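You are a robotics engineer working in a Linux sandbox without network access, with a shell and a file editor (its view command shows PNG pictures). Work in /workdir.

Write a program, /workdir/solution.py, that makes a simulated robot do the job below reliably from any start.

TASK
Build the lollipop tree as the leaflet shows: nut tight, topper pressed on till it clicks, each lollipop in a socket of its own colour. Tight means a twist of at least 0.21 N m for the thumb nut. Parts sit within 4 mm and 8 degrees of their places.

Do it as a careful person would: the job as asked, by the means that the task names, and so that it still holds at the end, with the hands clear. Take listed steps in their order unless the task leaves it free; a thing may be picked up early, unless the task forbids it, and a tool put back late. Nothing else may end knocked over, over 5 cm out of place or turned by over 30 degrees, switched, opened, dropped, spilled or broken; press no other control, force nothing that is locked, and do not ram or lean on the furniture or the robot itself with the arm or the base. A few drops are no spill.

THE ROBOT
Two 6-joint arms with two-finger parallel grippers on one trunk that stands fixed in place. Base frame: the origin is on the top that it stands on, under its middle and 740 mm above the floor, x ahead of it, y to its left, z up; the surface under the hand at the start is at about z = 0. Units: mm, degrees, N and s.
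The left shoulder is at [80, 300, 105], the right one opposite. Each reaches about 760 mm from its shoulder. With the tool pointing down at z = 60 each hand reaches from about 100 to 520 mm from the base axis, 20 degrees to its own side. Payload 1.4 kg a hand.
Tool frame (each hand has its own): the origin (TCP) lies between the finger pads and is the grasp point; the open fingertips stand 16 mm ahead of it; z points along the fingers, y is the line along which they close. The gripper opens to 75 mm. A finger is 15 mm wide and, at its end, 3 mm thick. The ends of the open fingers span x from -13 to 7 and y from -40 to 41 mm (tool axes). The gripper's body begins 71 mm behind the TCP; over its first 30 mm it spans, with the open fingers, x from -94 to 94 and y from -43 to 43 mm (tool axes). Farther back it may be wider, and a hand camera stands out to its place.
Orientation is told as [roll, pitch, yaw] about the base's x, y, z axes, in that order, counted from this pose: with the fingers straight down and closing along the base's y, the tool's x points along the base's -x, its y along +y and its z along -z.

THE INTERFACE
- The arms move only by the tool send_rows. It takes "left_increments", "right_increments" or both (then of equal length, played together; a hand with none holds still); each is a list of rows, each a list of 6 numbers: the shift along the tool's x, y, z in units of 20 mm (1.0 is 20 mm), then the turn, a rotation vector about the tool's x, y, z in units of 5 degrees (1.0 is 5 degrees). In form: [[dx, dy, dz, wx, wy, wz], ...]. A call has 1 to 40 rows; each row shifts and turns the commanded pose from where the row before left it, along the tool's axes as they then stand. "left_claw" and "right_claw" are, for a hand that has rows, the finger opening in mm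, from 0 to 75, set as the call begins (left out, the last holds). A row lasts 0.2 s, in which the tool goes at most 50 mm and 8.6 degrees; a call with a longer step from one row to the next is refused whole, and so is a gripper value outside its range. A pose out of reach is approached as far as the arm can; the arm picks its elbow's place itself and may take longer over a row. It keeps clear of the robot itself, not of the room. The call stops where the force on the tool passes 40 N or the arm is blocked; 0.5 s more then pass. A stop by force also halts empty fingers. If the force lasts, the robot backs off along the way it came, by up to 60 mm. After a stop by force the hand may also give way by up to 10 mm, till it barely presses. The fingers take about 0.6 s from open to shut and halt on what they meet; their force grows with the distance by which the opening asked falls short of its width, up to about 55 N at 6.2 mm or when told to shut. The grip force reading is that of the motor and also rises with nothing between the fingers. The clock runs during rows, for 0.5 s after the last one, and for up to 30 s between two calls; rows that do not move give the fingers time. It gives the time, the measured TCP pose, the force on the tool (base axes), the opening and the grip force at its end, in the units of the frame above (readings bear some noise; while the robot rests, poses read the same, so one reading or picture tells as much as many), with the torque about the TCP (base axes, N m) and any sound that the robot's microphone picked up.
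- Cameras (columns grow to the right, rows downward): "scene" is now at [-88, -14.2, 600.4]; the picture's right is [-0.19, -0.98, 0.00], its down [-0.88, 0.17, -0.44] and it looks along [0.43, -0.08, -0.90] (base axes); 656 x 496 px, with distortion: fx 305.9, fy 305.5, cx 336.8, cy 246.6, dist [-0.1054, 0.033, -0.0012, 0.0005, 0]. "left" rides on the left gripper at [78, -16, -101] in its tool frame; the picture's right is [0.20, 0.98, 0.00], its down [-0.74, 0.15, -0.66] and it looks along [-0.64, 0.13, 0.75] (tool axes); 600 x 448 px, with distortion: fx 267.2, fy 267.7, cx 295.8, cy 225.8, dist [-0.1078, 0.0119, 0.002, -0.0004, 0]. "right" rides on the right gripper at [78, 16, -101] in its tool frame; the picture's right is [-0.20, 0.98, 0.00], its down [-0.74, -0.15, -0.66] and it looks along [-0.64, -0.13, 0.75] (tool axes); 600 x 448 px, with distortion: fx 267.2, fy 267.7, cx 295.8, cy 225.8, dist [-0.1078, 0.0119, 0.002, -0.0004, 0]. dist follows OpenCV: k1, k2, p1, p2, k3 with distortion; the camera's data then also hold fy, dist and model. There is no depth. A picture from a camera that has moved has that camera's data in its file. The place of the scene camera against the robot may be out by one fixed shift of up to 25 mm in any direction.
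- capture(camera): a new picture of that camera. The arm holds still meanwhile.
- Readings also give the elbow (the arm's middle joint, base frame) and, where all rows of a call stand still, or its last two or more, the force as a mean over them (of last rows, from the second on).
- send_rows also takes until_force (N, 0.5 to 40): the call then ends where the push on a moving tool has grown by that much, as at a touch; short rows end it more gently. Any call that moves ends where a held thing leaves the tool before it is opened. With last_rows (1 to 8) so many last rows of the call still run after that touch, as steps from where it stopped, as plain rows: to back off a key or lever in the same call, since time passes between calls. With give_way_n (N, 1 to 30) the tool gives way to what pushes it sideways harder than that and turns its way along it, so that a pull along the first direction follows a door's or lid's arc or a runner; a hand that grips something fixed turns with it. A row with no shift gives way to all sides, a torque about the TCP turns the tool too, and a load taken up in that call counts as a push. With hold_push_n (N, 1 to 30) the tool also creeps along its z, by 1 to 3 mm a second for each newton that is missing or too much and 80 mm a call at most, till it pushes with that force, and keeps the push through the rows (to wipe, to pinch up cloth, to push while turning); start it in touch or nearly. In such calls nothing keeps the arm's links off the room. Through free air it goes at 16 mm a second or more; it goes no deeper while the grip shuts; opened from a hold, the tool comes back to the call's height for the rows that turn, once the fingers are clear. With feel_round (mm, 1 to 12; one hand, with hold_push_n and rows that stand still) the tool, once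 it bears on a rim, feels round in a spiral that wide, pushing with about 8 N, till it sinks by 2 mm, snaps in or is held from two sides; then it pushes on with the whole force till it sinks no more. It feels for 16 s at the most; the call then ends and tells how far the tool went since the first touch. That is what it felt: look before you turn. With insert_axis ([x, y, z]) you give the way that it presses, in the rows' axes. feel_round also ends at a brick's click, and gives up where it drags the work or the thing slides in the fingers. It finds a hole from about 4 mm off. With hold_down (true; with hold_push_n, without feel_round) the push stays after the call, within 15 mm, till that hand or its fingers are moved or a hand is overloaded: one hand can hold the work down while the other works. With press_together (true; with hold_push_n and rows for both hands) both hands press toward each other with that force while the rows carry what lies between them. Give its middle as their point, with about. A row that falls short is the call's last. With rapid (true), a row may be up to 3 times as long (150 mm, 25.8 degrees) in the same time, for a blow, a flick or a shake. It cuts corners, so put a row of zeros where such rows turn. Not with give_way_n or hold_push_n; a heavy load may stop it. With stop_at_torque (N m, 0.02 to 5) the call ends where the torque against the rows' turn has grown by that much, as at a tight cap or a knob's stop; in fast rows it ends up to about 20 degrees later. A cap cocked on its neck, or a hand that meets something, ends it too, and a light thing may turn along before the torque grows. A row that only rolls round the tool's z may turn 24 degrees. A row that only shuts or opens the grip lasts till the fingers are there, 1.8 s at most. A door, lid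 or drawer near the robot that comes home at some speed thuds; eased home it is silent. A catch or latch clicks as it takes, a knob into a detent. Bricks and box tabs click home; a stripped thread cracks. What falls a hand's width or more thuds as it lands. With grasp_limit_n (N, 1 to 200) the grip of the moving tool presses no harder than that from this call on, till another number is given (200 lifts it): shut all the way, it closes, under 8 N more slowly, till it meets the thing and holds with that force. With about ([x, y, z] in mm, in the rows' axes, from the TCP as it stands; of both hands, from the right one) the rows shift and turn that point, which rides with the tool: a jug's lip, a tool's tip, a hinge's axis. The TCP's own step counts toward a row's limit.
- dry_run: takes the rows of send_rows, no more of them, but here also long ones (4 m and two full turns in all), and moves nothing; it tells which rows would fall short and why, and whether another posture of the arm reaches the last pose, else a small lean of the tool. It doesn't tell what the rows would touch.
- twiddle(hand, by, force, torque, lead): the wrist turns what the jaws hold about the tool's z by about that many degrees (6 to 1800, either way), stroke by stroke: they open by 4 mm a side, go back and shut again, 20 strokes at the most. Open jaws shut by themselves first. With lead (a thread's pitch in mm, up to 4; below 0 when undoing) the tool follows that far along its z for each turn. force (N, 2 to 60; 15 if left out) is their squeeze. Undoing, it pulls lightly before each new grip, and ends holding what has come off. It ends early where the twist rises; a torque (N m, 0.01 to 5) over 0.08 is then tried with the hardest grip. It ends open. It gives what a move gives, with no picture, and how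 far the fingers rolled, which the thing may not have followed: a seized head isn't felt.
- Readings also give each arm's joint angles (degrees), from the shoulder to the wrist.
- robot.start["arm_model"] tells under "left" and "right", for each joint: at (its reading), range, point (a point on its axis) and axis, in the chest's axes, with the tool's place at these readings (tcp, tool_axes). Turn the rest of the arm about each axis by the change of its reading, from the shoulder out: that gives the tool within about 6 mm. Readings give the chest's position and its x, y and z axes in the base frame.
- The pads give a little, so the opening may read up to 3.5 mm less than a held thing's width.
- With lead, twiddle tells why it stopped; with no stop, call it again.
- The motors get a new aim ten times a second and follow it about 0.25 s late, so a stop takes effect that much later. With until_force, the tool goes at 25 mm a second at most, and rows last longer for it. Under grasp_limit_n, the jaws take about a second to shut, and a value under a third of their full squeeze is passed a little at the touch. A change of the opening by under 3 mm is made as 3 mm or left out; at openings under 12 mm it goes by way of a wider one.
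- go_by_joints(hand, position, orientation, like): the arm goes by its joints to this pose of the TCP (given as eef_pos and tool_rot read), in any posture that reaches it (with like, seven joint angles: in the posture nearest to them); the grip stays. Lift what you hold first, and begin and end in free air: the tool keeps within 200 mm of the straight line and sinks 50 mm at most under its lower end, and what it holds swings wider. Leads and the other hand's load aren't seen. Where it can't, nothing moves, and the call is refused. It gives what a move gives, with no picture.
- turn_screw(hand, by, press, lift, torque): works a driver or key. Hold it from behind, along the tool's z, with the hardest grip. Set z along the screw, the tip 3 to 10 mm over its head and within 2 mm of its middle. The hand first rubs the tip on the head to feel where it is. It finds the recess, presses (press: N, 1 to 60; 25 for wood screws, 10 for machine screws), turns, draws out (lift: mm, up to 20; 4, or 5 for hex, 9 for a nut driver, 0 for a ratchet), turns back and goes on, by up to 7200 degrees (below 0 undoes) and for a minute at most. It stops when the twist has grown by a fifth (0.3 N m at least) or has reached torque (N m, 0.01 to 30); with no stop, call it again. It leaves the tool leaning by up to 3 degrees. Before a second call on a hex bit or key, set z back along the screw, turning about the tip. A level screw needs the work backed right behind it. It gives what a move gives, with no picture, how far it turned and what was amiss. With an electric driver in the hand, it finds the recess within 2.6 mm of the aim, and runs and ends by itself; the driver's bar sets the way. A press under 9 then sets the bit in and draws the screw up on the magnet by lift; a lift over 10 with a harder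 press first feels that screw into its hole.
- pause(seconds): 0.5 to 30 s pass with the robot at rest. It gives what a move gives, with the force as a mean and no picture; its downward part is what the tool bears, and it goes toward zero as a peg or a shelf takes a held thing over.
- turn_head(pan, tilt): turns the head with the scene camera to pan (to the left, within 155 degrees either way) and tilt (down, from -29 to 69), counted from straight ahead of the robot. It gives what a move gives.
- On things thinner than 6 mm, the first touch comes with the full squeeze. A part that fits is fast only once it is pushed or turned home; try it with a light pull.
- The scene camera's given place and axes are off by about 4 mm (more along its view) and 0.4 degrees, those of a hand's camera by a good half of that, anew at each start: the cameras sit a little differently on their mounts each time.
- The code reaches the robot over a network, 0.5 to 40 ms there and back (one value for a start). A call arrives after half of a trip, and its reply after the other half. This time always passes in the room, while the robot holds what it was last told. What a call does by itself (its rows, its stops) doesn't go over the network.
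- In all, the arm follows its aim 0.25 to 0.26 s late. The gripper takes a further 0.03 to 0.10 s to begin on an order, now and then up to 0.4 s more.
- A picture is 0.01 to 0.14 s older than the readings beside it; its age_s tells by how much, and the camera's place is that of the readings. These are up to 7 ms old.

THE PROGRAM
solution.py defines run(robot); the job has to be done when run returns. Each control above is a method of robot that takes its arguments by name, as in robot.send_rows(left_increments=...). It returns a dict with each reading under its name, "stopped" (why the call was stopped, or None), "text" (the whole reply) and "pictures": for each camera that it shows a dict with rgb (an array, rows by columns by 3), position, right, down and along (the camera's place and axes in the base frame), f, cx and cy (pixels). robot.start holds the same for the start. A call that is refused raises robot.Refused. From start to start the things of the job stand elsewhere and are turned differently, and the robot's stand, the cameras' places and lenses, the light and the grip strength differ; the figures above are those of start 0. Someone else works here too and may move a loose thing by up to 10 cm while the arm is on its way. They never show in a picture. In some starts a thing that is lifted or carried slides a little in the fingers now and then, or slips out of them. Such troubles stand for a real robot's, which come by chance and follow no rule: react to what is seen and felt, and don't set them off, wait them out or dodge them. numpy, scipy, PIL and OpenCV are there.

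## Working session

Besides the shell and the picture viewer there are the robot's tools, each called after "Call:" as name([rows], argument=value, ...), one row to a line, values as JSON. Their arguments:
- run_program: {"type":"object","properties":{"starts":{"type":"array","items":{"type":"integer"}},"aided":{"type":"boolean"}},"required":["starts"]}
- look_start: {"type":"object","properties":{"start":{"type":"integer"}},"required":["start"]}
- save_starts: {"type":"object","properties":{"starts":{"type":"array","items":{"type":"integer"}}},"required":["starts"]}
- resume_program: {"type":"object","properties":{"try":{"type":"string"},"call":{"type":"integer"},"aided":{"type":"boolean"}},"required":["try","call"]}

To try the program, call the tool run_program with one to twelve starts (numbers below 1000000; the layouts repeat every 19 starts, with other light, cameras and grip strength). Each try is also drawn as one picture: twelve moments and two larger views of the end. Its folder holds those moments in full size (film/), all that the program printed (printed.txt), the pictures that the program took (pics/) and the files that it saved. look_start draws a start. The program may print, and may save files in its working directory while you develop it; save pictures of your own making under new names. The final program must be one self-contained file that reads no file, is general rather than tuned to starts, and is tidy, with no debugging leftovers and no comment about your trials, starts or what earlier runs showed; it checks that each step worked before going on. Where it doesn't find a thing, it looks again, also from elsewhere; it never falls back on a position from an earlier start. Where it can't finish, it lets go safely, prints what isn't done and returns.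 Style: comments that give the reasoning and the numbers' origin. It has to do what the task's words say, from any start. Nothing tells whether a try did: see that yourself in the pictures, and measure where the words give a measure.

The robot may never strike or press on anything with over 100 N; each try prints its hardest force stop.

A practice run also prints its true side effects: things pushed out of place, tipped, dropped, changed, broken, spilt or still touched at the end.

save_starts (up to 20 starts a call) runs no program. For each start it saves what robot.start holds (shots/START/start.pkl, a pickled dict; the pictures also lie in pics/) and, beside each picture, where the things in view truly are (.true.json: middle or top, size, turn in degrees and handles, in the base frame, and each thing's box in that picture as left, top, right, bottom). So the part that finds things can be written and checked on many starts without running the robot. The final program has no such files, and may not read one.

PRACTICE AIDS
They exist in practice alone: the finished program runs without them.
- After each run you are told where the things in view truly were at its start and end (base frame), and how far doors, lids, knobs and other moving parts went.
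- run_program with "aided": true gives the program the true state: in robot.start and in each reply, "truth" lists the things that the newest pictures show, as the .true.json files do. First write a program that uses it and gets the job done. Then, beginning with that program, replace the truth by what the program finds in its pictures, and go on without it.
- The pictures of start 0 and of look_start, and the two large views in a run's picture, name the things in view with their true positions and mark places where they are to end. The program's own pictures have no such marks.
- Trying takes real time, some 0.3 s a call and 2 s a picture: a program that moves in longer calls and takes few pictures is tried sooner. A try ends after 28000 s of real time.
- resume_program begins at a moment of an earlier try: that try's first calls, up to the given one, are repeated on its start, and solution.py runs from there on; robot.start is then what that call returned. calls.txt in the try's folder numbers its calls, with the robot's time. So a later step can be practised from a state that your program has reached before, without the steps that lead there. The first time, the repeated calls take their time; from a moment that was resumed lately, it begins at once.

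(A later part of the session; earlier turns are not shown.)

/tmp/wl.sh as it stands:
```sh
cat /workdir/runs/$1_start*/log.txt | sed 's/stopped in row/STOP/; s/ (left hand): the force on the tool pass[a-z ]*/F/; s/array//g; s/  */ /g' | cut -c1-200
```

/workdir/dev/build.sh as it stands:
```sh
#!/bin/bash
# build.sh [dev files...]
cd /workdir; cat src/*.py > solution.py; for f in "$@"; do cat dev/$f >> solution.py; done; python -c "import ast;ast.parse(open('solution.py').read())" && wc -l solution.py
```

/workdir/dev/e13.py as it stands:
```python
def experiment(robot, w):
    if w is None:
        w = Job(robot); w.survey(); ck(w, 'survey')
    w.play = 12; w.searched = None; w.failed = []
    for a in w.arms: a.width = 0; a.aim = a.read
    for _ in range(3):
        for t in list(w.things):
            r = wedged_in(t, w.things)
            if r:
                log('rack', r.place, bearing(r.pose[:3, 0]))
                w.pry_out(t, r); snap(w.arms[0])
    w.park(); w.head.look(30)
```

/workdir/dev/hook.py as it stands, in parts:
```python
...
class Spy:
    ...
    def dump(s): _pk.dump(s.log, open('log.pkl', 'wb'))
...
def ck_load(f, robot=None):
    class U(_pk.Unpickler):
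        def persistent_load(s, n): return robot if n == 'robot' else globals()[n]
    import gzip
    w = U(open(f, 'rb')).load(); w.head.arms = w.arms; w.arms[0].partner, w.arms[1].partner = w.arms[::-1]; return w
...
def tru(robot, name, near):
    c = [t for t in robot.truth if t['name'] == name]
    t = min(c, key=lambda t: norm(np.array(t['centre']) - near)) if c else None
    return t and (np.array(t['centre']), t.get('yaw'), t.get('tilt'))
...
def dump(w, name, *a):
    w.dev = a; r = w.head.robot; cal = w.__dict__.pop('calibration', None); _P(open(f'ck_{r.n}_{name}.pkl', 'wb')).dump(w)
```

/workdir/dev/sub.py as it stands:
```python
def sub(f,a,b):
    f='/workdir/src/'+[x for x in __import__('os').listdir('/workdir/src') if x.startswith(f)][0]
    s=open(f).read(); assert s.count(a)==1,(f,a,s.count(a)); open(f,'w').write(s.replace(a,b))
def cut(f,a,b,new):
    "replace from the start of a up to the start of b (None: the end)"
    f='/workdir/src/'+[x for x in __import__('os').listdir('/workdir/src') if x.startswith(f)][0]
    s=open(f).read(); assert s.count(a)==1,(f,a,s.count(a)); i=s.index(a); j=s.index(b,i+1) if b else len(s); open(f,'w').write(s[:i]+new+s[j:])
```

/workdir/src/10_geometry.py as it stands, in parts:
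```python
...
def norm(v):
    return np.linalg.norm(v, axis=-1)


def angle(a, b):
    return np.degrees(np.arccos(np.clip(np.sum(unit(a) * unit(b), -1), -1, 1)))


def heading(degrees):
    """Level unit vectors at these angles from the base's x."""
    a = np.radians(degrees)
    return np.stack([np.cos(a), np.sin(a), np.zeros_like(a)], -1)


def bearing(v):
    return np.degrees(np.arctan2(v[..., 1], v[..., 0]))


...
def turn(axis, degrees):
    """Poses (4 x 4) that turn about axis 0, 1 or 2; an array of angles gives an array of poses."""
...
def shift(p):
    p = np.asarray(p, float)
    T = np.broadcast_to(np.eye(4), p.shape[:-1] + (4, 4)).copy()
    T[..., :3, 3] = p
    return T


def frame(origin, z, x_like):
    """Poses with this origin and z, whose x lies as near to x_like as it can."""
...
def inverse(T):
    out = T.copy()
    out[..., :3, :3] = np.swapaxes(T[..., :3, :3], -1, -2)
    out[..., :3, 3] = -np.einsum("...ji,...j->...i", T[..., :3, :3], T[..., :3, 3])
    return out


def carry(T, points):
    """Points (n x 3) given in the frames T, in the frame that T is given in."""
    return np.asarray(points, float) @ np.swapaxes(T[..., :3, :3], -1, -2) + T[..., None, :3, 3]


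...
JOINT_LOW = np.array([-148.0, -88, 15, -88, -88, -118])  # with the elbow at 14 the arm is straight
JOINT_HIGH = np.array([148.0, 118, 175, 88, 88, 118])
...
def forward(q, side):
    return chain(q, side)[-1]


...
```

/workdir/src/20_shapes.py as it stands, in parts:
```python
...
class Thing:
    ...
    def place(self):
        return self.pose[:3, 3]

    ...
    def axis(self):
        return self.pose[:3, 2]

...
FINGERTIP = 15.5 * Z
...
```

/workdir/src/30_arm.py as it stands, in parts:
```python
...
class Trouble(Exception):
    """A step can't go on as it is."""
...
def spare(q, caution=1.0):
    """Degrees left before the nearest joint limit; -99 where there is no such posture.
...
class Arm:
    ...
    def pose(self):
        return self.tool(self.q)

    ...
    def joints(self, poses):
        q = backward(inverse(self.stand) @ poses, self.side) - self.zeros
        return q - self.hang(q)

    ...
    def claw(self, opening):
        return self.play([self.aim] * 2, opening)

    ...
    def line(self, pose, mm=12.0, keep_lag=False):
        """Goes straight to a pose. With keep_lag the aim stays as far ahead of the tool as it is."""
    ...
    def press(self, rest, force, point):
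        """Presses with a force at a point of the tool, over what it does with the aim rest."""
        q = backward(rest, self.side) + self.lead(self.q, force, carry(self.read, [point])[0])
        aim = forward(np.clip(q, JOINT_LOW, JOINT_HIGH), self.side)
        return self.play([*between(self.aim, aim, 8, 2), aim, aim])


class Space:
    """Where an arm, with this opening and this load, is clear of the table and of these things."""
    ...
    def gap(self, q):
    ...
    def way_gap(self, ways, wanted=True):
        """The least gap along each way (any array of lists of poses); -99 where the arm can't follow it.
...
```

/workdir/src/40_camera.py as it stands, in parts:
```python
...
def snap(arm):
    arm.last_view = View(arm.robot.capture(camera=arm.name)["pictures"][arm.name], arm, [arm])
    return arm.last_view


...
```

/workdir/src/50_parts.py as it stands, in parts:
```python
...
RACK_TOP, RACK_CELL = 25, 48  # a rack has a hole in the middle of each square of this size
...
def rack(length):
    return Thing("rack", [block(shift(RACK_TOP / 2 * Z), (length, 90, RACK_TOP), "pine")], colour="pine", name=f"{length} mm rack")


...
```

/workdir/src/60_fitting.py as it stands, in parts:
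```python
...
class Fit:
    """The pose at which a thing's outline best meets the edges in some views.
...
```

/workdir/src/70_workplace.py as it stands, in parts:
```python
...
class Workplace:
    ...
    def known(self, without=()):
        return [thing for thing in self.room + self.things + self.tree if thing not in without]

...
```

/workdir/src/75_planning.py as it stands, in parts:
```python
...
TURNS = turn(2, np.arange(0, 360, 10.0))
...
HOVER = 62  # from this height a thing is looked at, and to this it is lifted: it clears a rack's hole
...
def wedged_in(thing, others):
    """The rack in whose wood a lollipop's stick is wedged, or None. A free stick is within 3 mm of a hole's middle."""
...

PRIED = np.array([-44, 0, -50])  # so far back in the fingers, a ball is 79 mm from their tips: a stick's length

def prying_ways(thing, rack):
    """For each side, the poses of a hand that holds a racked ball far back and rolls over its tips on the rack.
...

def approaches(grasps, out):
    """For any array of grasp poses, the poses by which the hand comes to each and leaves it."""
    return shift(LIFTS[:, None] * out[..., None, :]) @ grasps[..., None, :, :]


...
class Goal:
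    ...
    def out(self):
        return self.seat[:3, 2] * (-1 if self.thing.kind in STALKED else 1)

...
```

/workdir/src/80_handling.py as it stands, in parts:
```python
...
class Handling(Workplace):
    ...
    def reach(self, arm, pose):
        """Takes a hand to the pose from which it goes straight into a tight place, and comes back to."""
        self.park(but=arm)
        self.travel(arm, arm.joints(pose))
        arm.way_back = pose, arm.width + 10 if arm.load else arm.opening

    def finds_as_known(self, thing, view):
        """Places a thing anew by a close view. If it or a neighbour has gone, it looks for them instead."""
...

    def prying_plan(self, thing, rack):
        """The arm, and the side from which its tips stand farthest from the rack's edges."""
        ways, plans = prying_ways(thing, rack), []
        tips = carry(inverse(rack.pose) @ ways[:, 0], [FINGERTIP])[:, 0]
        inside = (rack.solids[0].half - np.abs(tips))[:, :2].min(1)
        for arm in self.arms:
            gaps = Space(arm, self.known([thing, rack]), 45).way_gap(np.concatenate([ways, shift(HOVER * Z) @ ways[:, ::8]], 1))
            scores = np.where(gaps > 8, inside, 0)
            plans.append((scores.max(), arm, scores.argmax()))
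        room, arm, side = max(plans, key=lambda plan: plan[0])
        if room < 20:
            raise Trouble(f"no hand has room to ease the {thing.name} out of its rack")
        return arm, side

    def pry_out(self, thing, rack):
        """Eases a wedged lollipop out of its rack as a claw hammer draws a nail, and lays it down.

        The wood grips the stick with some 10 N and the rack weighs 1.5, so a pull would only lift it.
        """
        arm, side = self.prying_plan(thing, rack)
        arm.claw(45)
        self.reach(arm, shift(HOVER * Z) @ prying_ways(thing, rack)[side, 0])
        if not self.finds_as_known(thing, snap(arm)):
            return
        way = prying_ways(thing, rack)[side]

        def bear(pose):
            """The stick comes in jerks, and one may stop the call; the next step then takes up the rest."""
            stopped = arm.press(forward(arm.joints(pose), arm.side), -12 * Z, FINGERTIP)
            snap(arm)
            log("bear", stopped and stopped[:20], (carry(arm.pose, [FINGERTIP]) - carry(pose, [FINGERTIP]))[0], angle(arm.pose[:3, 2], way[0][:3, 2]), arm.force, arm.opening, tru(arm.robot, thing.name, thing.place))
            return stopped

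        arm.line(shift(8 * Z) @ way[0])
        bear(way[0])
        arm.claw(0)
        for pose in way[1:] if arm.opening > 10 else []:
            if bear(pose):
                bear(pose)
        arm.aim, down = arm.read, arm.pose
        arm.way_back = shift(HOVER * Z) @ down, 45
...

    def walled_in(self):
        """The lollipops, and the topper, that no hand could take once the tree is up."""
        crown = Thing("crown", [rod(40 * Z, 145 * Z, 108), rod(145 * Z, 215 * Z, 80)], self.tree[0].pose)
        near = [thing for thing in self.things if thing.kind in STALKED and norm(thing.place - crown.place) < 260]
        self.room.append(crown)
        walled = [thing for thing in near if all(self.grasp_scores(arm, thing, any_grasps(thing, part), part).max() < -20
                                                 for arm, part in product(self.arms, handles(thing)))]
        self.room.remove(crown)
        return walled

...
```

```bash
cd /workdir; cat dev/hook.py; cat dev/lib.py | head -80; cat src/70_workplace.py
```

```text
# ---- dev only ----
import pickle as _pk, time as _tm, os as _os, traceback as _tb
np.set_printoptions(linewidth=200, suppress=True, precision=1)
_CAP, _BAD = [6000, 9], [0]
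class Spy:
    def __init__(s, robot):
        s._r = robot; s.start = robot.start; s.Refused = robot.Refused; s.n = 0; s.log = [('start', {}, s._lite(robot.start))]; s.truth = {}; s.t0=_tm.time(); s._see(robot.start)
    def _see(s, r):
        if r.get('truth'): s.truth = r['truth']
    def _lite(s, r):
        r = dict(r)
        if r.get('pictures'): r['pictures'] = {k: {a: b for a, b in p.items() if a != 'rgb'} for k, p in r['pictures'].items()}
        return r
    def __getattr__(s, name):
        if name.startswith('_'): raise AttributeError(name)
        def call(**kw):
            if _tm.time() - s.t0 > _CAP[0] or _BAD[0] > _CAP[1]: raise KeyboardInterrupt('dev cap')
            r = getattr(s._r, name)(**kw); s.n += 1; s.log.append((name, kw, s._lite(r))); s._see(r)
            return r
        return call
    def dump(s): _pk.dump(s.log, open('log.pkl', 'wb'))
class _P(_pk.Pickler):
    def persistent_id(s, o):
        if isinstance(o, Spy): return 'robot'
        if isinstance(o, type) and globals().get(o.__name__) is o and o.__name__ not in ('Rotation',): return o.__name__
Arm.girth = 0.0; View.links = []
def ck_load(f, robot=None):
    class U(_pk.Unpickler):
        def persistent_load(s, n): return robot if n == 'robot' else globals()[n]
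    import gzip
    w = U(open(f, 'rb')).load(); w.head.arms = w.arms; w.arms[0].partner, w.arms[1].partner = w.arms[::-1]; return w
def ck(w, name):
    r = w.head.robot; w.dev = None; f = f'ck_{r.n}_{name}.pkl'; cal = getattr(w, 'calibration', None)
    if cal: del w.calibration
    _P(open(f, 'wb')).dump(w)
    log(f, 'clock', round(max(a.reply['clock'] for a in w.arms)), 'real', round(_tm.time() - r.t0))
def _resume(robot):
    if robot.start.get('clock', 0) == 0 and 'left_eef_pos' in robot.start and not _os.path.exists('/workdir/dev/resume.txt'): return None
    f = open('/workdir/dev/resume.txt').read().strip(); w = ck_load('/workdir/runs/' + f, robot); robot.n = int(f.split('ck_')[1].split('_')[0]); return w
def run(robot):
    robot = Spy(robot); _R.append(robot)
    try: experiment(robot, _resume(robot))
    except KeyboardInterrupt: print('dev cap')
    except Exception: print(_tb.format_exc()[-500:])
    finally: robot.dump()
_R = []
def log(*a): _BAD[0] += a[0] == 'TROUBLE'; print(_R[0].n if _R else '', *[round(float(x), 2) if isinstance(x, (float, np.floating)) else x for x in a], file=open('log.txt', 'a'))
def tru(robot, name, near):
    c = [t for t in robot.truth if t['name'] == name]
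    t = min(c, key=lambda t: norm(np.array(t['centre']) - near)) if c else None
    return t and (np.array(t['centre']), t.get('yaw'), t.get('tilt'))
def extra(arm): return [l for l in arm.reply['text'].split('\n') if l and not l.startswith(('left_', 'right_', 'clock', 'chest', 'head')) and 'allow a turn' not in l]
def dump(w, name, *a):
    w.dev = a; r = w.head.robot; cal = w.__dict__.pop('calibration', None); _P(open(f'ck_{r.n}_{name}.pkl', 'wb')).dump(w)
import glob,pickle,time,sys,os
for _f in sorted(glob.glob('/workdir/src/*.py')): exec(compile(open(_f).read(),_f,'exec'))
np.set_printoptions(linewidth=200,suppress=True,precision=2)
def readlog(run):
    run=run if '/' in run else '/workdir/runs/'+run
    L=pickle.load(open(run+'/log.pkl','rb')); files=sorted(glob.glob(run+'/pics/*.png'),key=lambda f:int(os.path.basename(f).split('_')[0]))
    for c in L[0][2]['pictures']: L[0][2]['pictures'][c]['file']=f'{run}/pics/000_{c}.png'
    files=[f for f in files if not os.path.basename(f).startswith('000')]
    for n,kw,r in L[1:]:
        for c in (r.get('pictures') or {}):
            f=files.pop(0); assert f.endswith(c+'.png'),(f,c); r['pictures'][c]['file']=f
    return L
def pic(p): return dict(p,rgb=cv2.imread(p['file'])[...,::-1].copy())
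class _R: pass
def survey(run,cal=True):
    L=readlog(run); R=_R(); R.start=L[0][2]; arms=[Arm(R,n) for n in('left','right')]; V=[];S=[];head=Head(R);truth={}
    for n,kw,r in L[1:]:
        if n=='capture':
            c=kw['camera']
            if c=='scene': S.append(View(pic(r['pictures'][c]),head))
            else: V.append(View(pic(r['pictures'][c]),arms[c=='right']))
        else:
            for a in arms: a.note(r)
        for t in r.get('truth') or []: truth[(t['name'],)+tuple(t['centre'])]=t
    return arms,head,V,S,list(truth.values())
def centre(t): return t.place+t.axis*{'lollipop':32.4,'short sleeve':11,'long sleeve':22.5,'large tier':15,'small tier':15}.get(t.kind,0)
def versus(things,T):
    E=[]
    for t in things:
        c=[np.array(u['centre'])-centre(t) for u in T if u['name']==t.name]
        if c and min(norm(np.array(c)))<25: E.append(np.r_[centre(t),-min(c,key=norm)])
    return np.array(E)
def rigid(E):
    A=np.c_[np.r_[np.c_[np.ones(len(E)),np.zeros(len(E)),-E[:,1],E[:,0]],np.c_[np.zeros(len(E)),np.ones(len(E)),E[:,0],E[:,1]]]]; b=np.r_[E[:,3],E[:,4]]; w=np.ones(len(b))
    for _ in range(5): s=np.linalg.lstsq(A*w[:,None],b*w,rcond=None)[0]; w=1/np.sqrt(1+(A@s-b)**2)
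    return s*[1,1,57.3,1000],np.median(abs(A@s-b))
def make(kind,colour,pose,h):
    t={'lollipop':lambda:lollipop(colour),'topper':topper,'nut':nut,'base':base,'leaflet':leaflet,'rack':lambda:rack(192 if h>85 else 144)}.get(kind,lambda:(tier if 'tier' in kind else sleeve)(kind))()
    return t.at(pose)
def save(rows,f='/tmp/a.png'):
    rows=[np.hstack([np.pad(i,((0,max(j.shape[0] for j in r)-i.shape[0]),(0,0),(0,0))) for i in r]) for r in rows if len(r)]; w=max(r.shape[1] for r in rows)
    cv2.imwrite(f,np.vstack([np.pad(r,((0,0),(0,w-r.shape[1]),(0,0))) for r in rows])[...,::-1])
def tile(L,n,f='/tmp/a.png'): save([L[i:i+n] for i in range(0,len(L),n)],f)
def ortho(V,z,x0,x1,y0,y1,s,fn=None):
    xs=np.arange(x1,x0,-1/s); ys=np.arange(y1,y0,-1/s)
    P=np.stack(np.broadcast_arrays(xs[:,None],ys[None,:],float(z)),-1); L=[]
    for v in V:
        uv=v.pixels(P); im=sample(fn(v) if fn else v.rgb,uv).astype(np.float32); im[sample(v.free,uv,False)==0]=np.nan; L.append(im)
    import warnings; warnings.simplefilter('ignore')
    return np.nan_to_num(np.nanmedian(L,0))
def label(im,t,p=(4,14)): im=np.ascontiguousarray(im); cv2.putText(im,str(t),p,0,.45,(0,255,255)); return im
def show(t,v,size=300,half=None,reach=1.5,others=(),text='',at=None):
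    a,b=t.bounds(); c=(a+b)/2 if at is None else at; half=half or norm(b-a)/2; u=v.pixels(c); s=size/2/(half*v.scale(c)*1.1)
    im=cv2.warpAffine(v.rgb,np.array([[s,0,size/2-s*u[0]],[0,s,size/2-s*u[1]]]),(size,size),flags=cv2.INTER_CUBIC)
    if reach:
        e=Edges(t,v,reach,others)
        for p,q,w in zip(v.pixels(carry(t.pose,e.points)),e.pixels,e.strength):
            cv2.circle(im,tuple(((p-u)*s+size/2).round().astype(int).tolist()),1,(0,255,255) if w>.3 else (0,0,255),-1)
            if w>.3: cv2.circle(im,tuple(((q-u)*s+size/2).round().astype(int).tolist()),0,(255,255,255),-1); cv2.line(im,tuple(((p-u)*s+size/2).round().astype(int).tolist()),tuple(((q-u)*s+size/2).round().astype(int).tolist()),(0,255,0))
    return label(im,text)
def state(k):
    arms,head,V,S,T=survey(f'006_start{k}'); C=Calibration.__new__(Calibration); C.arms,C.head,C.views=arms,head,V+S
    C.x,th=pickle.load(open(f'/tmp/st{k}.pkl','rb')); C.apply()
    return arms,V,S,T,[make(*t) for t in th],C
exec(open('/workdir/dev/hook.py').read().split('def _resume')[0])
np.set_printoptions(linewidth=200,suppress=True,precision=2)
def ckl(f): return ck_load(sorted(glob.glob('/workdir/runs/'+f))[-1])
def plane(v,o,a,b,ra,rb,s,grid=10):
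    A=np.arange(ra[0],ra[1],1/s); B=np.arange(rb[1],rb[0],-1/s); im=sample(v.rgb,v.pixels(o+A[None,:,None]*a+B[:,None,None]*b)).copy()
    for g in range(int(np.ceil(rb[0]/grid))*grid,int(rb[1]),grid):
        r=int((rb[1]-g)*s); im[min(r,len(im)-1),::6]=(0,255,255); cv2.putText(im,str(g),(0,r),0,.35,(0,255,0))
    for g in range(int(np.ceil(ra[0]/grid))*grid,int(ra[1]),grid): im[::6,int((g-ra[0])*s)]=(0,255,255)
    return im
def replay(run,w,a=1,b=None,L=None):
    """views (by call) of a run under w's calibration; leaves the arms as at call b"""
    L=L or readlog(run); V={}
    for i,(n,kw,r) in list(enumerate(L))[:b]:
        if n=='capture':
            c=kw['camera']
            if i>=a: V[i]=View(pic(r['pictures'][c]),w.head if c=='scene' else w.arms[c=='right'],w.arms if c=='scene' else [w.arms[c=='right']])


# ----------------------------------------------------------------------------------------------
# The workplace
# ----------------------------------------------------------------------------------------------

TABLE_HALF = np.array([417, 620])
PARKED = np.array([0, -25, 75, 65, 0, 0.0])  # folded back, with the hand half a metre up


def kit():
    """The loose parts that the leaflet lists."""
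    colours = ("red", "yellow") * 4 + ("green", "purple", "orange") * 2
    return [tier("large tier"), tier("small tier"), sleeve("short sleeve"), sleeve("long sleeve"), nut(), topper(),
            *map(lollipop, colours)]


def slab(height):
    return Thing("slab", [block(np.eye(4), (4000, 4000, 2 * height))], np.eye(4))


class Workplace:
    """What is known of the table and of all that is on it."""

    def __init__(self, robot):
        self.arms = [Arm(robot, name) for name in ("left", "right")]
        self.arms[0].partner, self.arms[1].partner = self.arms[::-1]
        self.head = Head(robot, self.arms)
        self.room, self.things = [], []  # what can't move; what lies loose
        self.tree = []  # the base and the parts that are on it

    def known(self, without=()):
        return [thing for thing in self.room + self.things + self.tree if thing not in without]

    def hands(self):
        """The arms and their loads, as things that hide others."""
        return [arm.as_seen() for arm in self.arms] + [arm.held for arm in self.arms if arm.load]

    def space(self, arm, more=()):
        """An arm's room as things stand, with its load and the other arm."""
        return Space(arm, [*self.known(), *more, arm.partner.as_thing()], load=arm.load)

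    def travel(self, arm, q):
        """Takes an arm to a posture, over the height of any lying thing that may have been moved."""
        if spare(q, 0.1) < -2:
            raise Trouble("a place is out of the arm's reach")
        arm.way_back = None
        ends = arm.balls(np.array([arm.q, q]), Space(arm, [], load=arm.load).hand)
        lowest = (ends[0][..., 2] - ends[1]).min()
        self.space(arm, [slab(min(35, lowest - 2))] if lowest > 5 else []).go(q)

    def park(self, but=None):
        """Folds the arms back. One that shuts the other in goes first."""
        for arm in self.arms:
            if arm is not but and np.abs(arm.q - PARKED).max() > 5:
                try:
                    self.travel(arm, PARKED)
                except NoWay:
                    self.travel(arm.partner, PARKED)
                    self.travel(arm, PARKED)

    def on_table(self, points, margin=0):
        """Whether points lie on the table, and not under or behind the leaflet."""
        inside = (np.abs(carry(inverse(self.table), points)[..., :2]) < TABLE_HALF - margin).all(-1)
        for thing in self.things:
            if thing.kind == "leaflet":
                local = carry(inverse(thing.pose), points)
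                inside &= (local[..., 0] < -8 - margin) | (np.abs(local[..., 1]) > thing.solids[0].half[1] + margin)
        return inside

    def find_furniture(self, views, margin):
        """The table with the walls at its far and left edges, the base and the leaflet."""
        self.things, self.tree = [], [find_large(base(), views, [], norm(GRID - 300 * X) < 400)]
        if not self.tree[0]:
            raise Trouble("the base isn't in sight")
        # The base stands near the table's middle; that tells this table from its neighbour.
        _, self.table = best_place(from_above(views, ["wood"], 0)[0], TABLE_HALF, yaws=range(-4, 5), rim=40,
                                   allowed=norm(GRID - self.tree[0].place) < 50)
        walls = [block(shift((TABLE_HALF[0] + 500 - margin, 0, 0)), (1000, 4000, 4000)),
                 block(shift((0, TABLE_HALF[1] + 500 - margin, 0)), (4000, 1000, 4000)),
                 block(shift((0, -TABLE_HALF[1] - 650 + margin, 0)), (4000, 1000, 700))]  # the next table's things
        self.room = trunk([arm.foot for arm in self.arms], 12) + [Thing("wall", [wall], self.table) for wall in walls]
        found = find_large(leaflet(), views, self.room, self.on_table(GRID) & (GRID[..., 0] > self.tree[0].place[0] + 80))
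        if not found:
            raise Trouble("the leaflet isn't in sight")
        self.things.append(found)

    def missing(self):
        """The parts of the kit whose place isn't known."""
        parts = kit()
        for thing in self.things + self.tree + [arm.load for arm in self.arms if arm.load]:
            parts = [part for part in parts if part is not next((p for p in parts if p.name == thing.name), None)]
        return parts

    def find_parts(self, views, allowed=True):
        """Adds those of the missing things that these views show."""
        allowed = allowed & self.on_table(GRID)
        racks = [thing for thing in map(rack, (192, 144)) if all(thing.name != other.name for other in self.things)]
        for thing in [part for part in self.missing() if "tier" in part.kind]:
            found = find_large(thing, views, self.known(), allowed)
            self.things += [turn_by_hole(found, nearest_views(views, found.place, 4))] if found else []
        # Either rack may pass for the other, so the better match goes first.
        for thing in sorted(racks, key=lambda thing: -spot_large(thing, views, self.known(), allowed)[0]):
            found = find_large(thing, views, self.known(), allowed)
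            self.things += [found] if found else []
        small = [part for part in self.missing() if "tier" not in part.kind]
        for _, thing in find_small(small, views, self.known(), allowed) if small else []:
            if any(part.name == thing.name for part in self.missing()):
                self.things.append(thing)

    def overview(self, arm, most, more):
        """Hand camera views of an arm's side of the table, from postures that differ in every joint."""
        views, cells = [snap(arm)], GRID[::10, ::10] + 10 * Z
        cells = cells[self.on_table(cells) & (cells[..., 0] > 0)]
        q = RNG.uniform([-110, -30, 40, 30, -45, -110], [110, 60, 130, 82, 45, 110], (12000, 6))
        cameras = arm.tool(q) @ views[0].mount
        good = np.flatnonzero((spare(q) > 5) & (cameras[:, 2, 2] < -0.65) & (cameras[:, 2, 3] < 400))
        good = good[self.space(arm, more).gap(q[good]) > 15][:700]
        q, cameras = q[good], cameras[good]
        local = carry(inverse(cameras), cells)
        # A cell counts where it is in the picture, near enough and seen from more than 36 degrees up.
        shown = (sample(views[0].free, views[0].lens.pixels(local), False) * np.clip((650 - norm(local)) / 250, 0, 1)
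                 * (norm(local) < 1.7 * cameras[:, 2, 3:]))
        own_side, count, chosen = 1 / (1 + np.exp(-arm.side * cells[:, 1] / 80)), np.zeros(len(cells)), []
        while len(chosen) < min(most, len(q)):
            gain = shown @ (own_side * (0.6**count + 0.02)) + 1e-6
            if chosen:
                gain *= np.minimum(1, norm((q[:, None] - q[chosen]) / [75, 45, 45, 38, 45, 105]).min(1))
            chosen.append(gain.argmax())
            count += shown[chosen[-1]]
        while chosen:
            k = chosen.pop(np.argmin(norm(q[chosen] - arm.q)))
            try:
                self.space(arm, more).go(q[k])
                views.append(snap(arm))
            except Trouble:
                continue
        self.space(arm, more).go(PARKED)
        return views

    def viewpoints(self, arm, points, distances, elevations, more=()):
        """Postures in which an arm's camera has all these points in its picture, with the camera's place at each."""
        n, view = 50000, arm.last_view
        up = np.radians(RNG.uniform(*elevations, n))[:, None]
        ahead = heading(RNG.uniform(0, 360, n)) * np.cos(up) - Z * np.sin(up)
        eyes = np.mean(points, 0) - ahead * RNG.uniform(*distances, (n, 1))
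        cameras = frame(eyes, ahead + RNG.normal(size=(n, 3)) * 0.3, RNG.normal(size=(n, 3)))
        q = arm.joints(cameras @ inverse(view.mount))
        free = cv2.erode(unhidden(view.lens, view.mount, arm.opening, 3), np.ones((41, 41)), borderValue=0)
        good = (spare(q) > 4) & sample(free, view.lens.pixels(carry(inverse(cameras), points)), False).all(1)
        q, eyes = q[good][:500], eyes[good][:500]
        clear = self.space(arm, [slab(35), *more]).gap(q) > 14
        return q[clear], eyes[clear]

    def look_at(self, point, n, distances=(150, 220), elevations=(35, 85), arms=None):
        """Up to n close views of a point from each arm that can get them, from different sides."""
        views, tried = [], []
        for arm in arms or self.arms:
            self.park(but=arm)
            q, eyes = self.viewpoints(arm, [point], distances, elevations)
            for _ in range(min(n, len(q))):
                apart = np.min([angle(eyes - point, eye - point) for eye in tried] + [np.full(len(q), 50)], 0)
                best = (apart - norm((q - arm.q) * LEVERS) / 60).argmax()
                tried.append(eyes[best])
                try:
                    self.travel(arm, q[best])
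                    views.append(snap(arm))
                except Trouble:
                    continue
        return views

    def survey(self):
        """Looks over the table, calibrates the arms and cameras by what they see, and finds all things."""
        self.head.mount = np.zeros(6)
        for arm in self.arms:
            arm.forget()
        views = [self.head.look(pan) for pan in (40, -40, 0)]
        # The head's camera may be out by 25 mm. Till the things are known, the arms keep above a
        # lollipop that stands in its rack, and wide of the post and the leaflet.
        self.find_furniture(views, 25)
        unknown = [slab(100), Thing("post", [rod(0 * Z, 160 * Z, 50)], self.tree[0].pose),
                   Thing("leaflet", [block(turn(1, 22) @ shift((80, 0, 160)), (210, 490, 330))], self.things[0].pose)]
        for arm in self.arms:
            views += self.overview(arm, 12, unknown)
        self.calibration = Calibration(self.arms, self.head, views)
        self.calibration.by_spots()
        for reaches in ((8, 5, 3, 2), (3, 1.5)):
            self.find_furniture(views, 5)
            self.find_parts(views)
            miss = self.calibration.by_things([t for t in self.tree + self.things if t.kind not in ("leaflet", "rack")], reaches)
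        if miss > 1:
            raise Trouble("the cameras' pictures don't agree with one another")

    def gone(self, thing, views):
        """Whether these views have a clear sight of a thing's place, and it isn't there."""
        views = [view for view in nearest_views(views, middle_of(thing), 4) if view.scale(thing.place) > 0.45]
        fit = refit(thing, views, self.known([thing]), (4, 2))
        return fit.count.sum() >= 25 and max(belief(thing, fit), fit.quality * ("tier" not in thing.kind)) < 0.2

    def update(self, views):
        """Takes things that have gone off the map, and enters those that the views show."""
        if views:
            gone = [thing for thing in self.things if thing.kind != "leaflet" and self.gone(thing, views)]
            self.things = [thing for thing in self.things if thing not in gone]
            self.find_parts(views, np.any([view.sees(GRID) for view in views], 0))
            # No search goes after a rack, so the arms keep clear of its old place till they know a new one.
            self.things += [t for t in gone if t.kind == "rack" and all(t.name != other.name for other in self.things)]

    def search(self, near=None):
        """Looks for the missing things: round a point, then on the tree, then over the whole table."""
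        if near is not None:
            views = []
            for arm in sorted(self.arms, key=lambda arm: norm(arm.foot - near)):
                views += self.look_at(near, 3, (240, 330), (50, 85), [arm]) if len(views) < 3 else []
            self.update(views)
        if self.missing() and len(self.tree) > 2:  # it may have fallen onto a tier
            self.update(self.look_at(self.tree[0].place + 90 * Z, 3, (220, 290), (30, 70)))
        if self.missing():
            self.park()
            views = [self.head.look(pan) for pan in (40, -40, 0)]
            for arm in self.arms:
                views += self.overview(arm, 7, [slab(100)])
            self.update(views)
```

```bash
cd /workdir; cat > /tmp/p1.py <<'E'
exec(open('/workdir/dev/lib.py').read())
w=ck_load('/workdir/runs/023_start0/ck_60_survey.pkl')
for a in w.arms: a.width=0
thing=[t for t in w.things if wedged_in(t,w.things)][0]; rk=wedged_in(thing,w.things)
print(thing.place,thing.axis,rk.place,bearing(rk.pose[:3,0]))
for t in w.things:
    if norm(t.place-thing.place)<260: print(t.name,t.place.round())
entry=thing.place+thing.axis*(RACK_TOP-thing.place[2])/thing.axis[2]
CORNER=np.array([-5,0,15.5])
arm=w.arms[0]
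sp=Space(arm,w.known([thing,rk]),20)
for b in range(0,360,15):
    u=heading(b); out=[]
    for t in (48,44,40,36,30,20,10,0,-10,-20,-30):
        P=frame(entry+16*u,-Z,u)@turn(1,t)@shift(-CORNER)
        q=arm.joints(P); out.append('%4.0f/%3.0f'%(spare(q),sp.gap(q[None])[0]))
    print(b,*out)
print(P[:3,:3], JOINT_LOW,JOINT_HIGH)
E
python /tmp/p1.py
```

```text
[342.86 329.52  83.41] [-0.01 -0.02 -1.  ] [310.4  299.46   0.23] 5.486108645680792
large tier [322. 118.   0.]
144 mm rack [310. 299.   0.]
long sleeve [307. 425.  -0.]
green lollipop [400. 425.  13.]
short sleeve [481. 206.  -0.]
yellow lollipop [501. 264.  13.]
red lollipop [136. 199.  13.]
yellow lollipop [343. 330.  83.]
0  -54/-10  -53/  8  -53/ 23  -53/ 25  -53/ 25  -54/ 25  -55/ 25  -55/ 25  -56/ 25  -57/ 24  -58/ 23
15  -50/ -8  -49/ 10  -49/ 25  -49/ 25  -50/ 25  -50/ 25  -51/ 25  -52/ 25  -54/ 25  -55/ 24  -56/ 23
30  -28/ 11  -28/ 18  -28/ 25  -28/ 25  -29/ 25  -31/ 25  -33/ 25  -36/ 25  -39/ 25  -42/ 24  -45/ 23
45   -4/ 11   -5/ 18   -5/ 25   -6/ 25   -8/ 25  -12/ 25  -16/ 25  -20/ 25  -25/ 25  -30/ 24  -34/ 23
60   20/  5   18/ 10   16/ 16   14/ 21   11/ 25    7/ 25    1/ 25   -4/ 25  -10/ 25  -16/ 24  -22/ 23
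75   33/  8   35/ 12   35/ 19   33/ 25   29/ 25   23/ 25   17/ 25   11/ 25    5/ 25   -2/ 24   -9/ 23
90   28/  6   29/ 11   31/ 18   32/ 24   33/ 25   34/ 25   33/ 25   26/ 25   20/ 25   13/ 24    5/ 23
105   14/  9   17/ 13   19/ 18   21/ 22   24/ 25   28/ 25   30/ 25   32/ 25   33/ 25   29/ 24   21/ 23
120    4/ 11    7/ 18   10/ 25   13/ 25   16/ 25   22/ 25   28/ 25   32/ 25   35/ 25   38/ 24   39/ 23
135   -5/ 11   -1/ 18    2/ 25    5/ 25   10/ 25   18/ 25   25/ 25   32/ 25   38/ 25   39/ 24   33/ 23
150  -11/ 10   -8/ 18   -4/ 25   -0/ 25    5/ 25   14/ 25   23/ 25   32/ 25   40/ 25   35/ 24   28/ 23
165  -16/  6  -12/ 17   -8/ 25   -4/ 25    2/ 25   12/ 25   22/ 25   31/ 25   41/ 25   33/ 24   24/ 23
180  -18/ -1  -14/ 11  -10/ 22   -6/ 25    0/ 25   11/ 25   21/ 25   31/ 25   42/ 25   32/ 24   22/ 23
195  -18/  3  -14/ 10  -10/ 17   -6/ 24    1/ 25   11/ 25   21/ 25   31/ 25   42/ 25   32/ 24   22/ 23
210  -15/ -5  -11/  4   -7/  9   -3/ 15    3/ 25   12/ 25   22/ 25   31/ 25   41/ 25   34/ 24   25/ 23
225  -10/-10   -6/ -4   -3/  3    1/ 10    6/ 21   15/ 25   23/ 25   32/ 25   40/ 25   36/ 24   29/ 23
240   -3/ -8    0/ -3    3/  4    7/ 12   11/ 24   19/ 25   25/ 25   32/ 25   37/ 25   39/ 24   34/ 23
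255    6/-12    9/ -5   11/  2   14/  6   18/  8   23/ 22   28/ 25   32/ 25   35/ 25   37/ 24   35/ 23
270   17/-20   19/-20   21/-19   23/-12   26/ -4   29/ 15   31/ 25   32/ 25   32/ 25   26/ 24   18/ 23
285   30/-21   32/-21   33/-19   34/-11   35/ -3   35/ 16   30/ 25   24/ 25   17/ 25   10/ 24    2/ 23
300   29/-21   32/-21   32/-19   30/-15   26/ -4   20/ 15   15/ 25    9/ 25    2/ 25   -5/ 24  -12/ 23
315   15/-13   14/-12   12/-12   11/-11    8/ -1    3/ 16   -2/ 25   -7/ 25  -13/ 25  -19/ 24  -25/ 23
330   -9/ 11   -9/ 14  -10/ 15  -10/ 14  -12/ 15  -15/ 25  -19/ 25  -23/ 25  -27/ 25  -32/ 24  -36/ 23
345  -32/ 10  -32/ 18  -32/ 25  -32/ 25  -32/ 25  -34/ 25  -36/ 25  -39/ 25  -42/ 25  -44/ 24  -47/ 23
[[ 0.84 -0.26 -0.48]
 [-0.22 -0.97  0.13]
 [-0.5   0.   -0.87]] [-148.  -88.   15.  -88.  -88. -118.] [148. 118. 175.  88.  88. 118.]
```

```bash
cd /workdir; cat > /tmp/ed.py <<'E'
exec(open('/workdir/dev/sub.py').read())
cut('75','PRIED = np.array','def approaches', '''def prying_ways(thing):
    """For each side, the poses of a hand that holds a wedged ball and rolls over its tips on the rack.

    The tips stand 36 mm from the stick: nearer, one roll won't draw it; farther, the rack tips up.
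    The ball lies up to 65 mm behind them, where the fingers end, and beside their line as need be.
    """
    sides, height = TURNS[:, :3, 0], thing.place[2] - RACK_TOP
    ahead = 36 - sides @ thing.axis * height / thing.axis[2]
    first = np.degrees(np.arccos(np.minimum(0.99, 65 / np.hypot(ahead, height))) - np.arctan2(ahead, height))
    tips = frame(thing.place + ahead[:, None] * sides - height * Z, -Z, sides)
    return tips[:, None] @ turn(1, -np.linspace(first, 46, 16, axis=1)) @ shift(-FINGERTIP)


''')
cut('80','    def prying_plan','    def walled_in','''    def prying_plan(self, thing, rack):
        """The arm, and the side on which the rack reaches farthest beyond the tips: that keeps it down."""
        ways, plans = prying_ways(thing), []
        tips, sides = carry(inverse(rack.pose) @ ways[:, 0], [FINGERTIP])[:, 0, :2], (inverse(rack.pose) @ TURNS)[:, :2, 0]
        beyond = ((rack.solids[0].half[:2] - np.sign(sides) * tips) / np.maximum(np.abs(sides), 0.01)).min(1)
        for arm in self.arms:
            gaps = Space(arm, self.known([thing, rack]), 45).way_gap(np.concatenate([ways, shift(HOVER * Z) @ ways[:, ::15]], 1))
            scores = np.where(gaps > 8, beyond, 0)
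            plans.append((scores.max(), arm, scores.argmax()))
        room, arm, side = max(plans, key=lambda plan: plan[0])
        log("pry plan", room, side, arm.name)
        if room < 40:
            raise Trouble(f"no hand has room to ease the {thing.name} out of its rack")
        return arm, side

    def pry_out(self, thing, rack):
        """Eases a wedged lollipop out of its rack as a claw hammer draws a nail, and lays it down.

        The wood grips the stick with some 20 N and the rack weighs 1.5, so a pull would only lift it.
        """
        arm, side = self.prying_plan(thing, rack)
        arm.claw(45)
        self.reach(arm, shift(HOVER * Z) @ prying_ways(thing)[side, 0])
        if not self.finds_as_known(thing, snap(arm)):
            return
        way = prying_ways(thing)[side]
        rests = forward(arm.joints(way), arm.side)
        arm.way_back = shift(HOVER * Z) @ way[0], 45
        arm.line(shift(8 * Z) @ way[0])
        arm.press(rests[0], -13 * Z, FINGERTIP)
        arm.claw(0)
        log("shut", arm.opening, inverse(way[0])[:3] @ np.r_[thing.place, 1])
        # The stick comes in jerks, and one may stop a call; the next then takes up the rest.
        for rest in [*rests, rests[-1], rests[-1]] if arm.opening > 10 else []:
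            stopped = arm.press(rest, -13 * Z, FINGERTIP)
            snap(arm)
            log("bear", stopped and stopped[:20], (carry(arm.pose, [FINGERTIP]) - carry(way[0], [FINGERTIP]))[0], angle(arm.pose[:3, 2], way[0][:3, 2]), arm.force, arm.opening, tru(arm.robot, thing.name, thing.place))
        down = arm.pose
        arm.way_back = shift(HOVER * Z) @ down, 45
        arm.line(shift(35 * Z) @ down, 4)
        fit = Fit(rack, [snap(arm)], (15, 15, 4, 4, 4, 12), (24, 12, 6, 2))
        log("rack", arm.pose[:3, 3] - down[:3, 3], fit.quality, fit.pose[:3, 3], bearing(fit.pose[:3, 0]), angle(fit.pose[:3, 2], Z), arm.opening, tru(arm.robot, thing.name, thing.place))
        dump(self, "lifted")
        raise KeyboardInterrupt

''')
E
python /tmp/ed.py; cat dev/sub.py; cat > /tmp/p2.py <<'E'
exec(open('/workdir/dev/lib.py').read())
def log(*a): print(*a)
w=ck_load('/workdir/runs/023_start0/ck_60_survey.pkl')
for a in w.arms: a.width=0
thing=[t for t in w.things if wedged_in(t,w.things)][0]; rk=wedged_in(thing,w.things)
arm,side=w.prying_plan(thing,rk); way=prying_ways(thing)[side]
print(inverse(way[0])[:3]@np.r_[thing.place,1], way[0],way[-1], spare(arm.joints(way)))
E
python /tmp/p2.py
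```

```text
def sub(f,a,b):
    f='/workdir/src/'+[x for x in __import__('os').listdir('/workdir/src') if x.startswith(f)][0]
    s=open(f).read(); assert s.count(a)==1,(f,a,s.count(a)); open(f,'w').write(s.replace(a,b))
def cut(f,a,b,new):
    "replace from the start of a up to the start of b (None: the end)"
    f='/workdir/src/'+[x for x in __import__('os').listdir('/workdir/src') if x.startswith(f)][0]
    s=open(f).read(); assert s.count(a)==1,(f,a,s.count(a)); i=s.index(a); j=s.index(b,i+1) if b else len(s); open(f,'w').write(s[:i]+new+s[j:])
pry plan 89.65612236541305 22 left
[-23.62  -0.   -49.5 ] [[ -0.75  -0.64  -0.16 317.04]
 [ -0.63   0.77  -0.14 307.85]
 [  0.21   0.    -0.98  40.14]
 [  0.     0.     0.     1.  ]] [[ -0.53  -0.64   0.55 305.95]
 [ -0.45   0.77   0.46 298.54]
 [ -0.72   0.    -0.69  35.77]
 [  0.     0.     0.     1.  ]] [22.06 25.2  28.3  31.37 34.6  37.55 39.9  36.98 34.09 31.24 28.43 25.66 22.93 20.26 17.63 15.06]
```

```bash
cd /workdir; echo 023_start0/ck_60_survey.pkl > dev/resume.txt; dev/build.sh hook.py e13.py; python -c "import ast;ast.parse(open('solution.py').read())"
```

```text
2812 solution.py
```

Call:
resume_program(try="023_start0", call=60, aided=true)

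```text
start 0: the program ran to its end; ended at 149 s after 44 calls; force stops 10, the hardest at 40 N; side effects: lt pop is still touched; lt block does not stay where it was left; picture: runs/053_start0/film.png
truly, at the start (base frame, mm): short sleeve middle [485.0, 202.0, 11.0], turned -13.0 degrees; long sleeve middle [312.0, 422.0, 23.0], turned -7.0 degrees; large tier middle [325.0, 115.0, 15.0], turned -89.0 degrees; small tier middle [324.0, -253.0, 15.0], turned 13.0 degrees; red lollipop middle [141.0, -32.0, 9.0], turned 76.0 degrees; yellow lollipop middle [273.0, -493.0, 9.0], turned 78.0 degrees; red lollipop middle [259.0, -555.0, 9.0], turned 91.0 degrees; yellow lollipop middle [348.0, 326.0, 51.0], turned 108.0 degrees; red lollipop middle [180.0, -387.0, 9.0], turned 151.0 degrees; yellow lollipop middle [453.0, -32.0, 9.0], turned -5.0 degrees; red lollipop middle [167.0, 216.0, 9.0], turned -56.0 degrees; yellow lollipop middle [495.0, 290.0, 9.0], turned 19.0 degrees; green lollipop middle [130.0, -134.0, 9.0], turned -158.0 degrees; purple lollipop middle [82.0, 62.0, 9.0], turned 15.0 degrees; orange lollipop middle [112.0, -498.0, 9.0], turned -120.0 degrees; green lollipop middle [424.0, 395.0, 9.0], turned -146.0 degrees
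truly, at the end (base frame, mm): short sleeve middle [485.0, 202.0, 11.0], turned -13.0 degrees; long sleeve middle [312.0, 422.0, 23.0], turned -7.0 degrees; large tier middle [326.0, 112.0, 15.0], turned -90.0 degrees; small tier middle [324.0, -253.0, 15.0], turned 13.0 degrees; red lollipop middle [141.0, -32.0, 9.0], turned 76.0 degrees; yellow lollipop middle [273.0, -493.0, 9.0], turned 78.0 degrees; red lollipop middle [259.0, -555.0, 9.0], turned 91.0 degrees; yellow lollipop middle [293.0, 283.0, 80.0], turned 68.0 degrees; red lollipop middle [180.0, -387.0, 9.0], turned 151.0 degrees; yellow lollipop middle [453.0, -32.0, 9.0], turned -5.0 degrees; red lollipop middle [167.0, 216.0, 9.0], turned -56.0 degrees; yellow lollipop middle [495.0, 290.0, 9.0], turned 19.0 degrees; green lollipop middle [130.0, -134.0, 9.0], turned -158.0 degrees; purple lollipop middle [82.0, 62.0, 9.0], turned 15.0 degrees; orange lollipop middle [112.0, -498.0, 9.0], turned -120.0 degrees; green lollipop middle [424.0, 395.0, 9.0], turned -146.0 degrees
dev cap
```

```bash
cd /workdir; bash /tmp/wl.sh 053
```

```text
60 rack [310.4 299.5 0.2] 5.49
60 pry plan 89.66 22 left
63 seen yellow lollipop 0.7 [ 1.5 1.3 -1.7]
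66 shut 18.9 [-21.2 -0. -49.5]
68 bear None [ 7. 5.3 -0.1] 2.0 [ 0.9 0.4 13.6] 18.9 (([347., 325., 51.]), 112.0, 0)
70 bear None [ 2.6 3.9 -0.5] 3.88 [ 2.3 4. 11.7] 18.9 (([341., 324., 52.]), 113.0, 2)
72 bear None [1.2 2.4 3.7] 7.66 [ 4.9 3.5 14.6] 18.9 (([338., 321., 57.]), 113.0, 5)
74 bear None [ 1.3 -0.5 5.7] 11.02 [ 4.2 3.8 15.1] 18.9 (([337., 317., 60.]), 114.0, 8)
76 bear STOP 4 (le [-2.3 2. 1.4] 15.79 [ 0.9 0.4 -0.9] 19.5 (([330., 312., 55.]), 110.0, 6)
78 bear STOP 3 (le [-4.6 -1.9 1.2] 16.2 [0.9 0.2 1.2] 19.2 (([327., 310., 55.]), 111.0, 5)
80 bear STOP 7 (le [0.2 2.1 3.1] 24.57 [0.6 0.5 0.9] 19.5 (([326., 308., 57.]), 112.0, 6)
82 bear None [ 0.5 -0.8 0.7] 28.3 [ 1.7 1.9 16. ] 19.5 (([323., 303., 57.]), 110.0, 4)
84 bear STOP 2 (le [ 3.1 -2.4 2.6] 28.84 [ 1.5 0.3 -0.1] 19.2 (([323., 302., 59.]), 110.0, 3)
86 bear STOP 7 (le [ 6. -2.8 4.5] 36.54 [ 0.1 4. 10.2] 19.2 (([320., 296., 60.]), 107.0, 5)
88 bear None [0.6 6. 1.5] 42.14 [-0.4 -0.1 13.4] 19.2 (([313., 298., 59.]), 101.0, 5)
90 bear STOP 1 (le [6.4 7.4 4.5] 43.45 [ 0.2 -0.5 0.2] 19.2 (([317., 299., 59.]), 98.0, 6)
92 bear None [-1.1 2. 1.9] 49.67 [-1.8 0. 15. ] 18.6 (([303., 290., 56.]), 83.0, 3)
94 bear STOP 1 (le [4.9 2.2 6. ] 51.02 [ 0.7 -0.5 -2. ] 18.6 (([307., 290., 58.]), 83.0, 3)
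96 bear STOP 8 (le [2.3 2.4 6. ] 55.3 [-2.3 0.6 -2.2] 18.9 (([303., 285., 56.]), 82.0, 7)
98 bear None [-5.5 2.1 -0.2] 60.91 [-0.7 0.1 16.5] 18.9 (([294., 279., 53.]), 80.0, 10)
100 bear STOP 3 (le [0.6 3.2 5.4] 62.97 [-1. 1.2 2.7] 18.9 (([297., 279., 55.]), 80.0, 10)
102 bear STOP 1 (le [1. 1.3 5.5] 62.49 [-0.6 -1. -5. ] 19.2 (([297., 278., 55.]), 79.0, 10)
104 rack [-6.6 -0.3 27.1] 0.16 [305.7 306.8 7.6] 8.67 5.28 19.2 (([293., 283., 80.]), 68.0, 12)
```

```bash
cd /workdir; cat /tmp/t34.py; ls runs/053_start0 runs/053_start0/film
```

```text
exec(open('/workdir/dev/lib.py').read())
fs=sorted(glob.glob(f'/workdir/runs/{sys.argv[1]}_start0/pics/*{sys.argv[2]}.png'))[:16]
a,b,c,d,z=eval(sys.argv[3]) if len(sys.argv)>3 else (0,448,0,600,.6)
tile([label(cv2.resize(cv2.imread(f)[a:b,c:d,::-1],None,fx=z,fy=z,interpolation=cv2.INTER_CUBIC),f[29:]) for f in fs],4)
runs/053_start0:
calls.txt
ck_104_lifted.pkl
film
film.png
log.pkl
log.txt
pics
printed.txt
solution.py

runs/053_start0/film:
00_103s.png
01_110s.png
02_110s.png
03_116s.png
04_123s.png
05_123s.png
06_131s.png
07_131s.png
08_139s.png
09_149s.png
10_149s.png
11_149s.png
```

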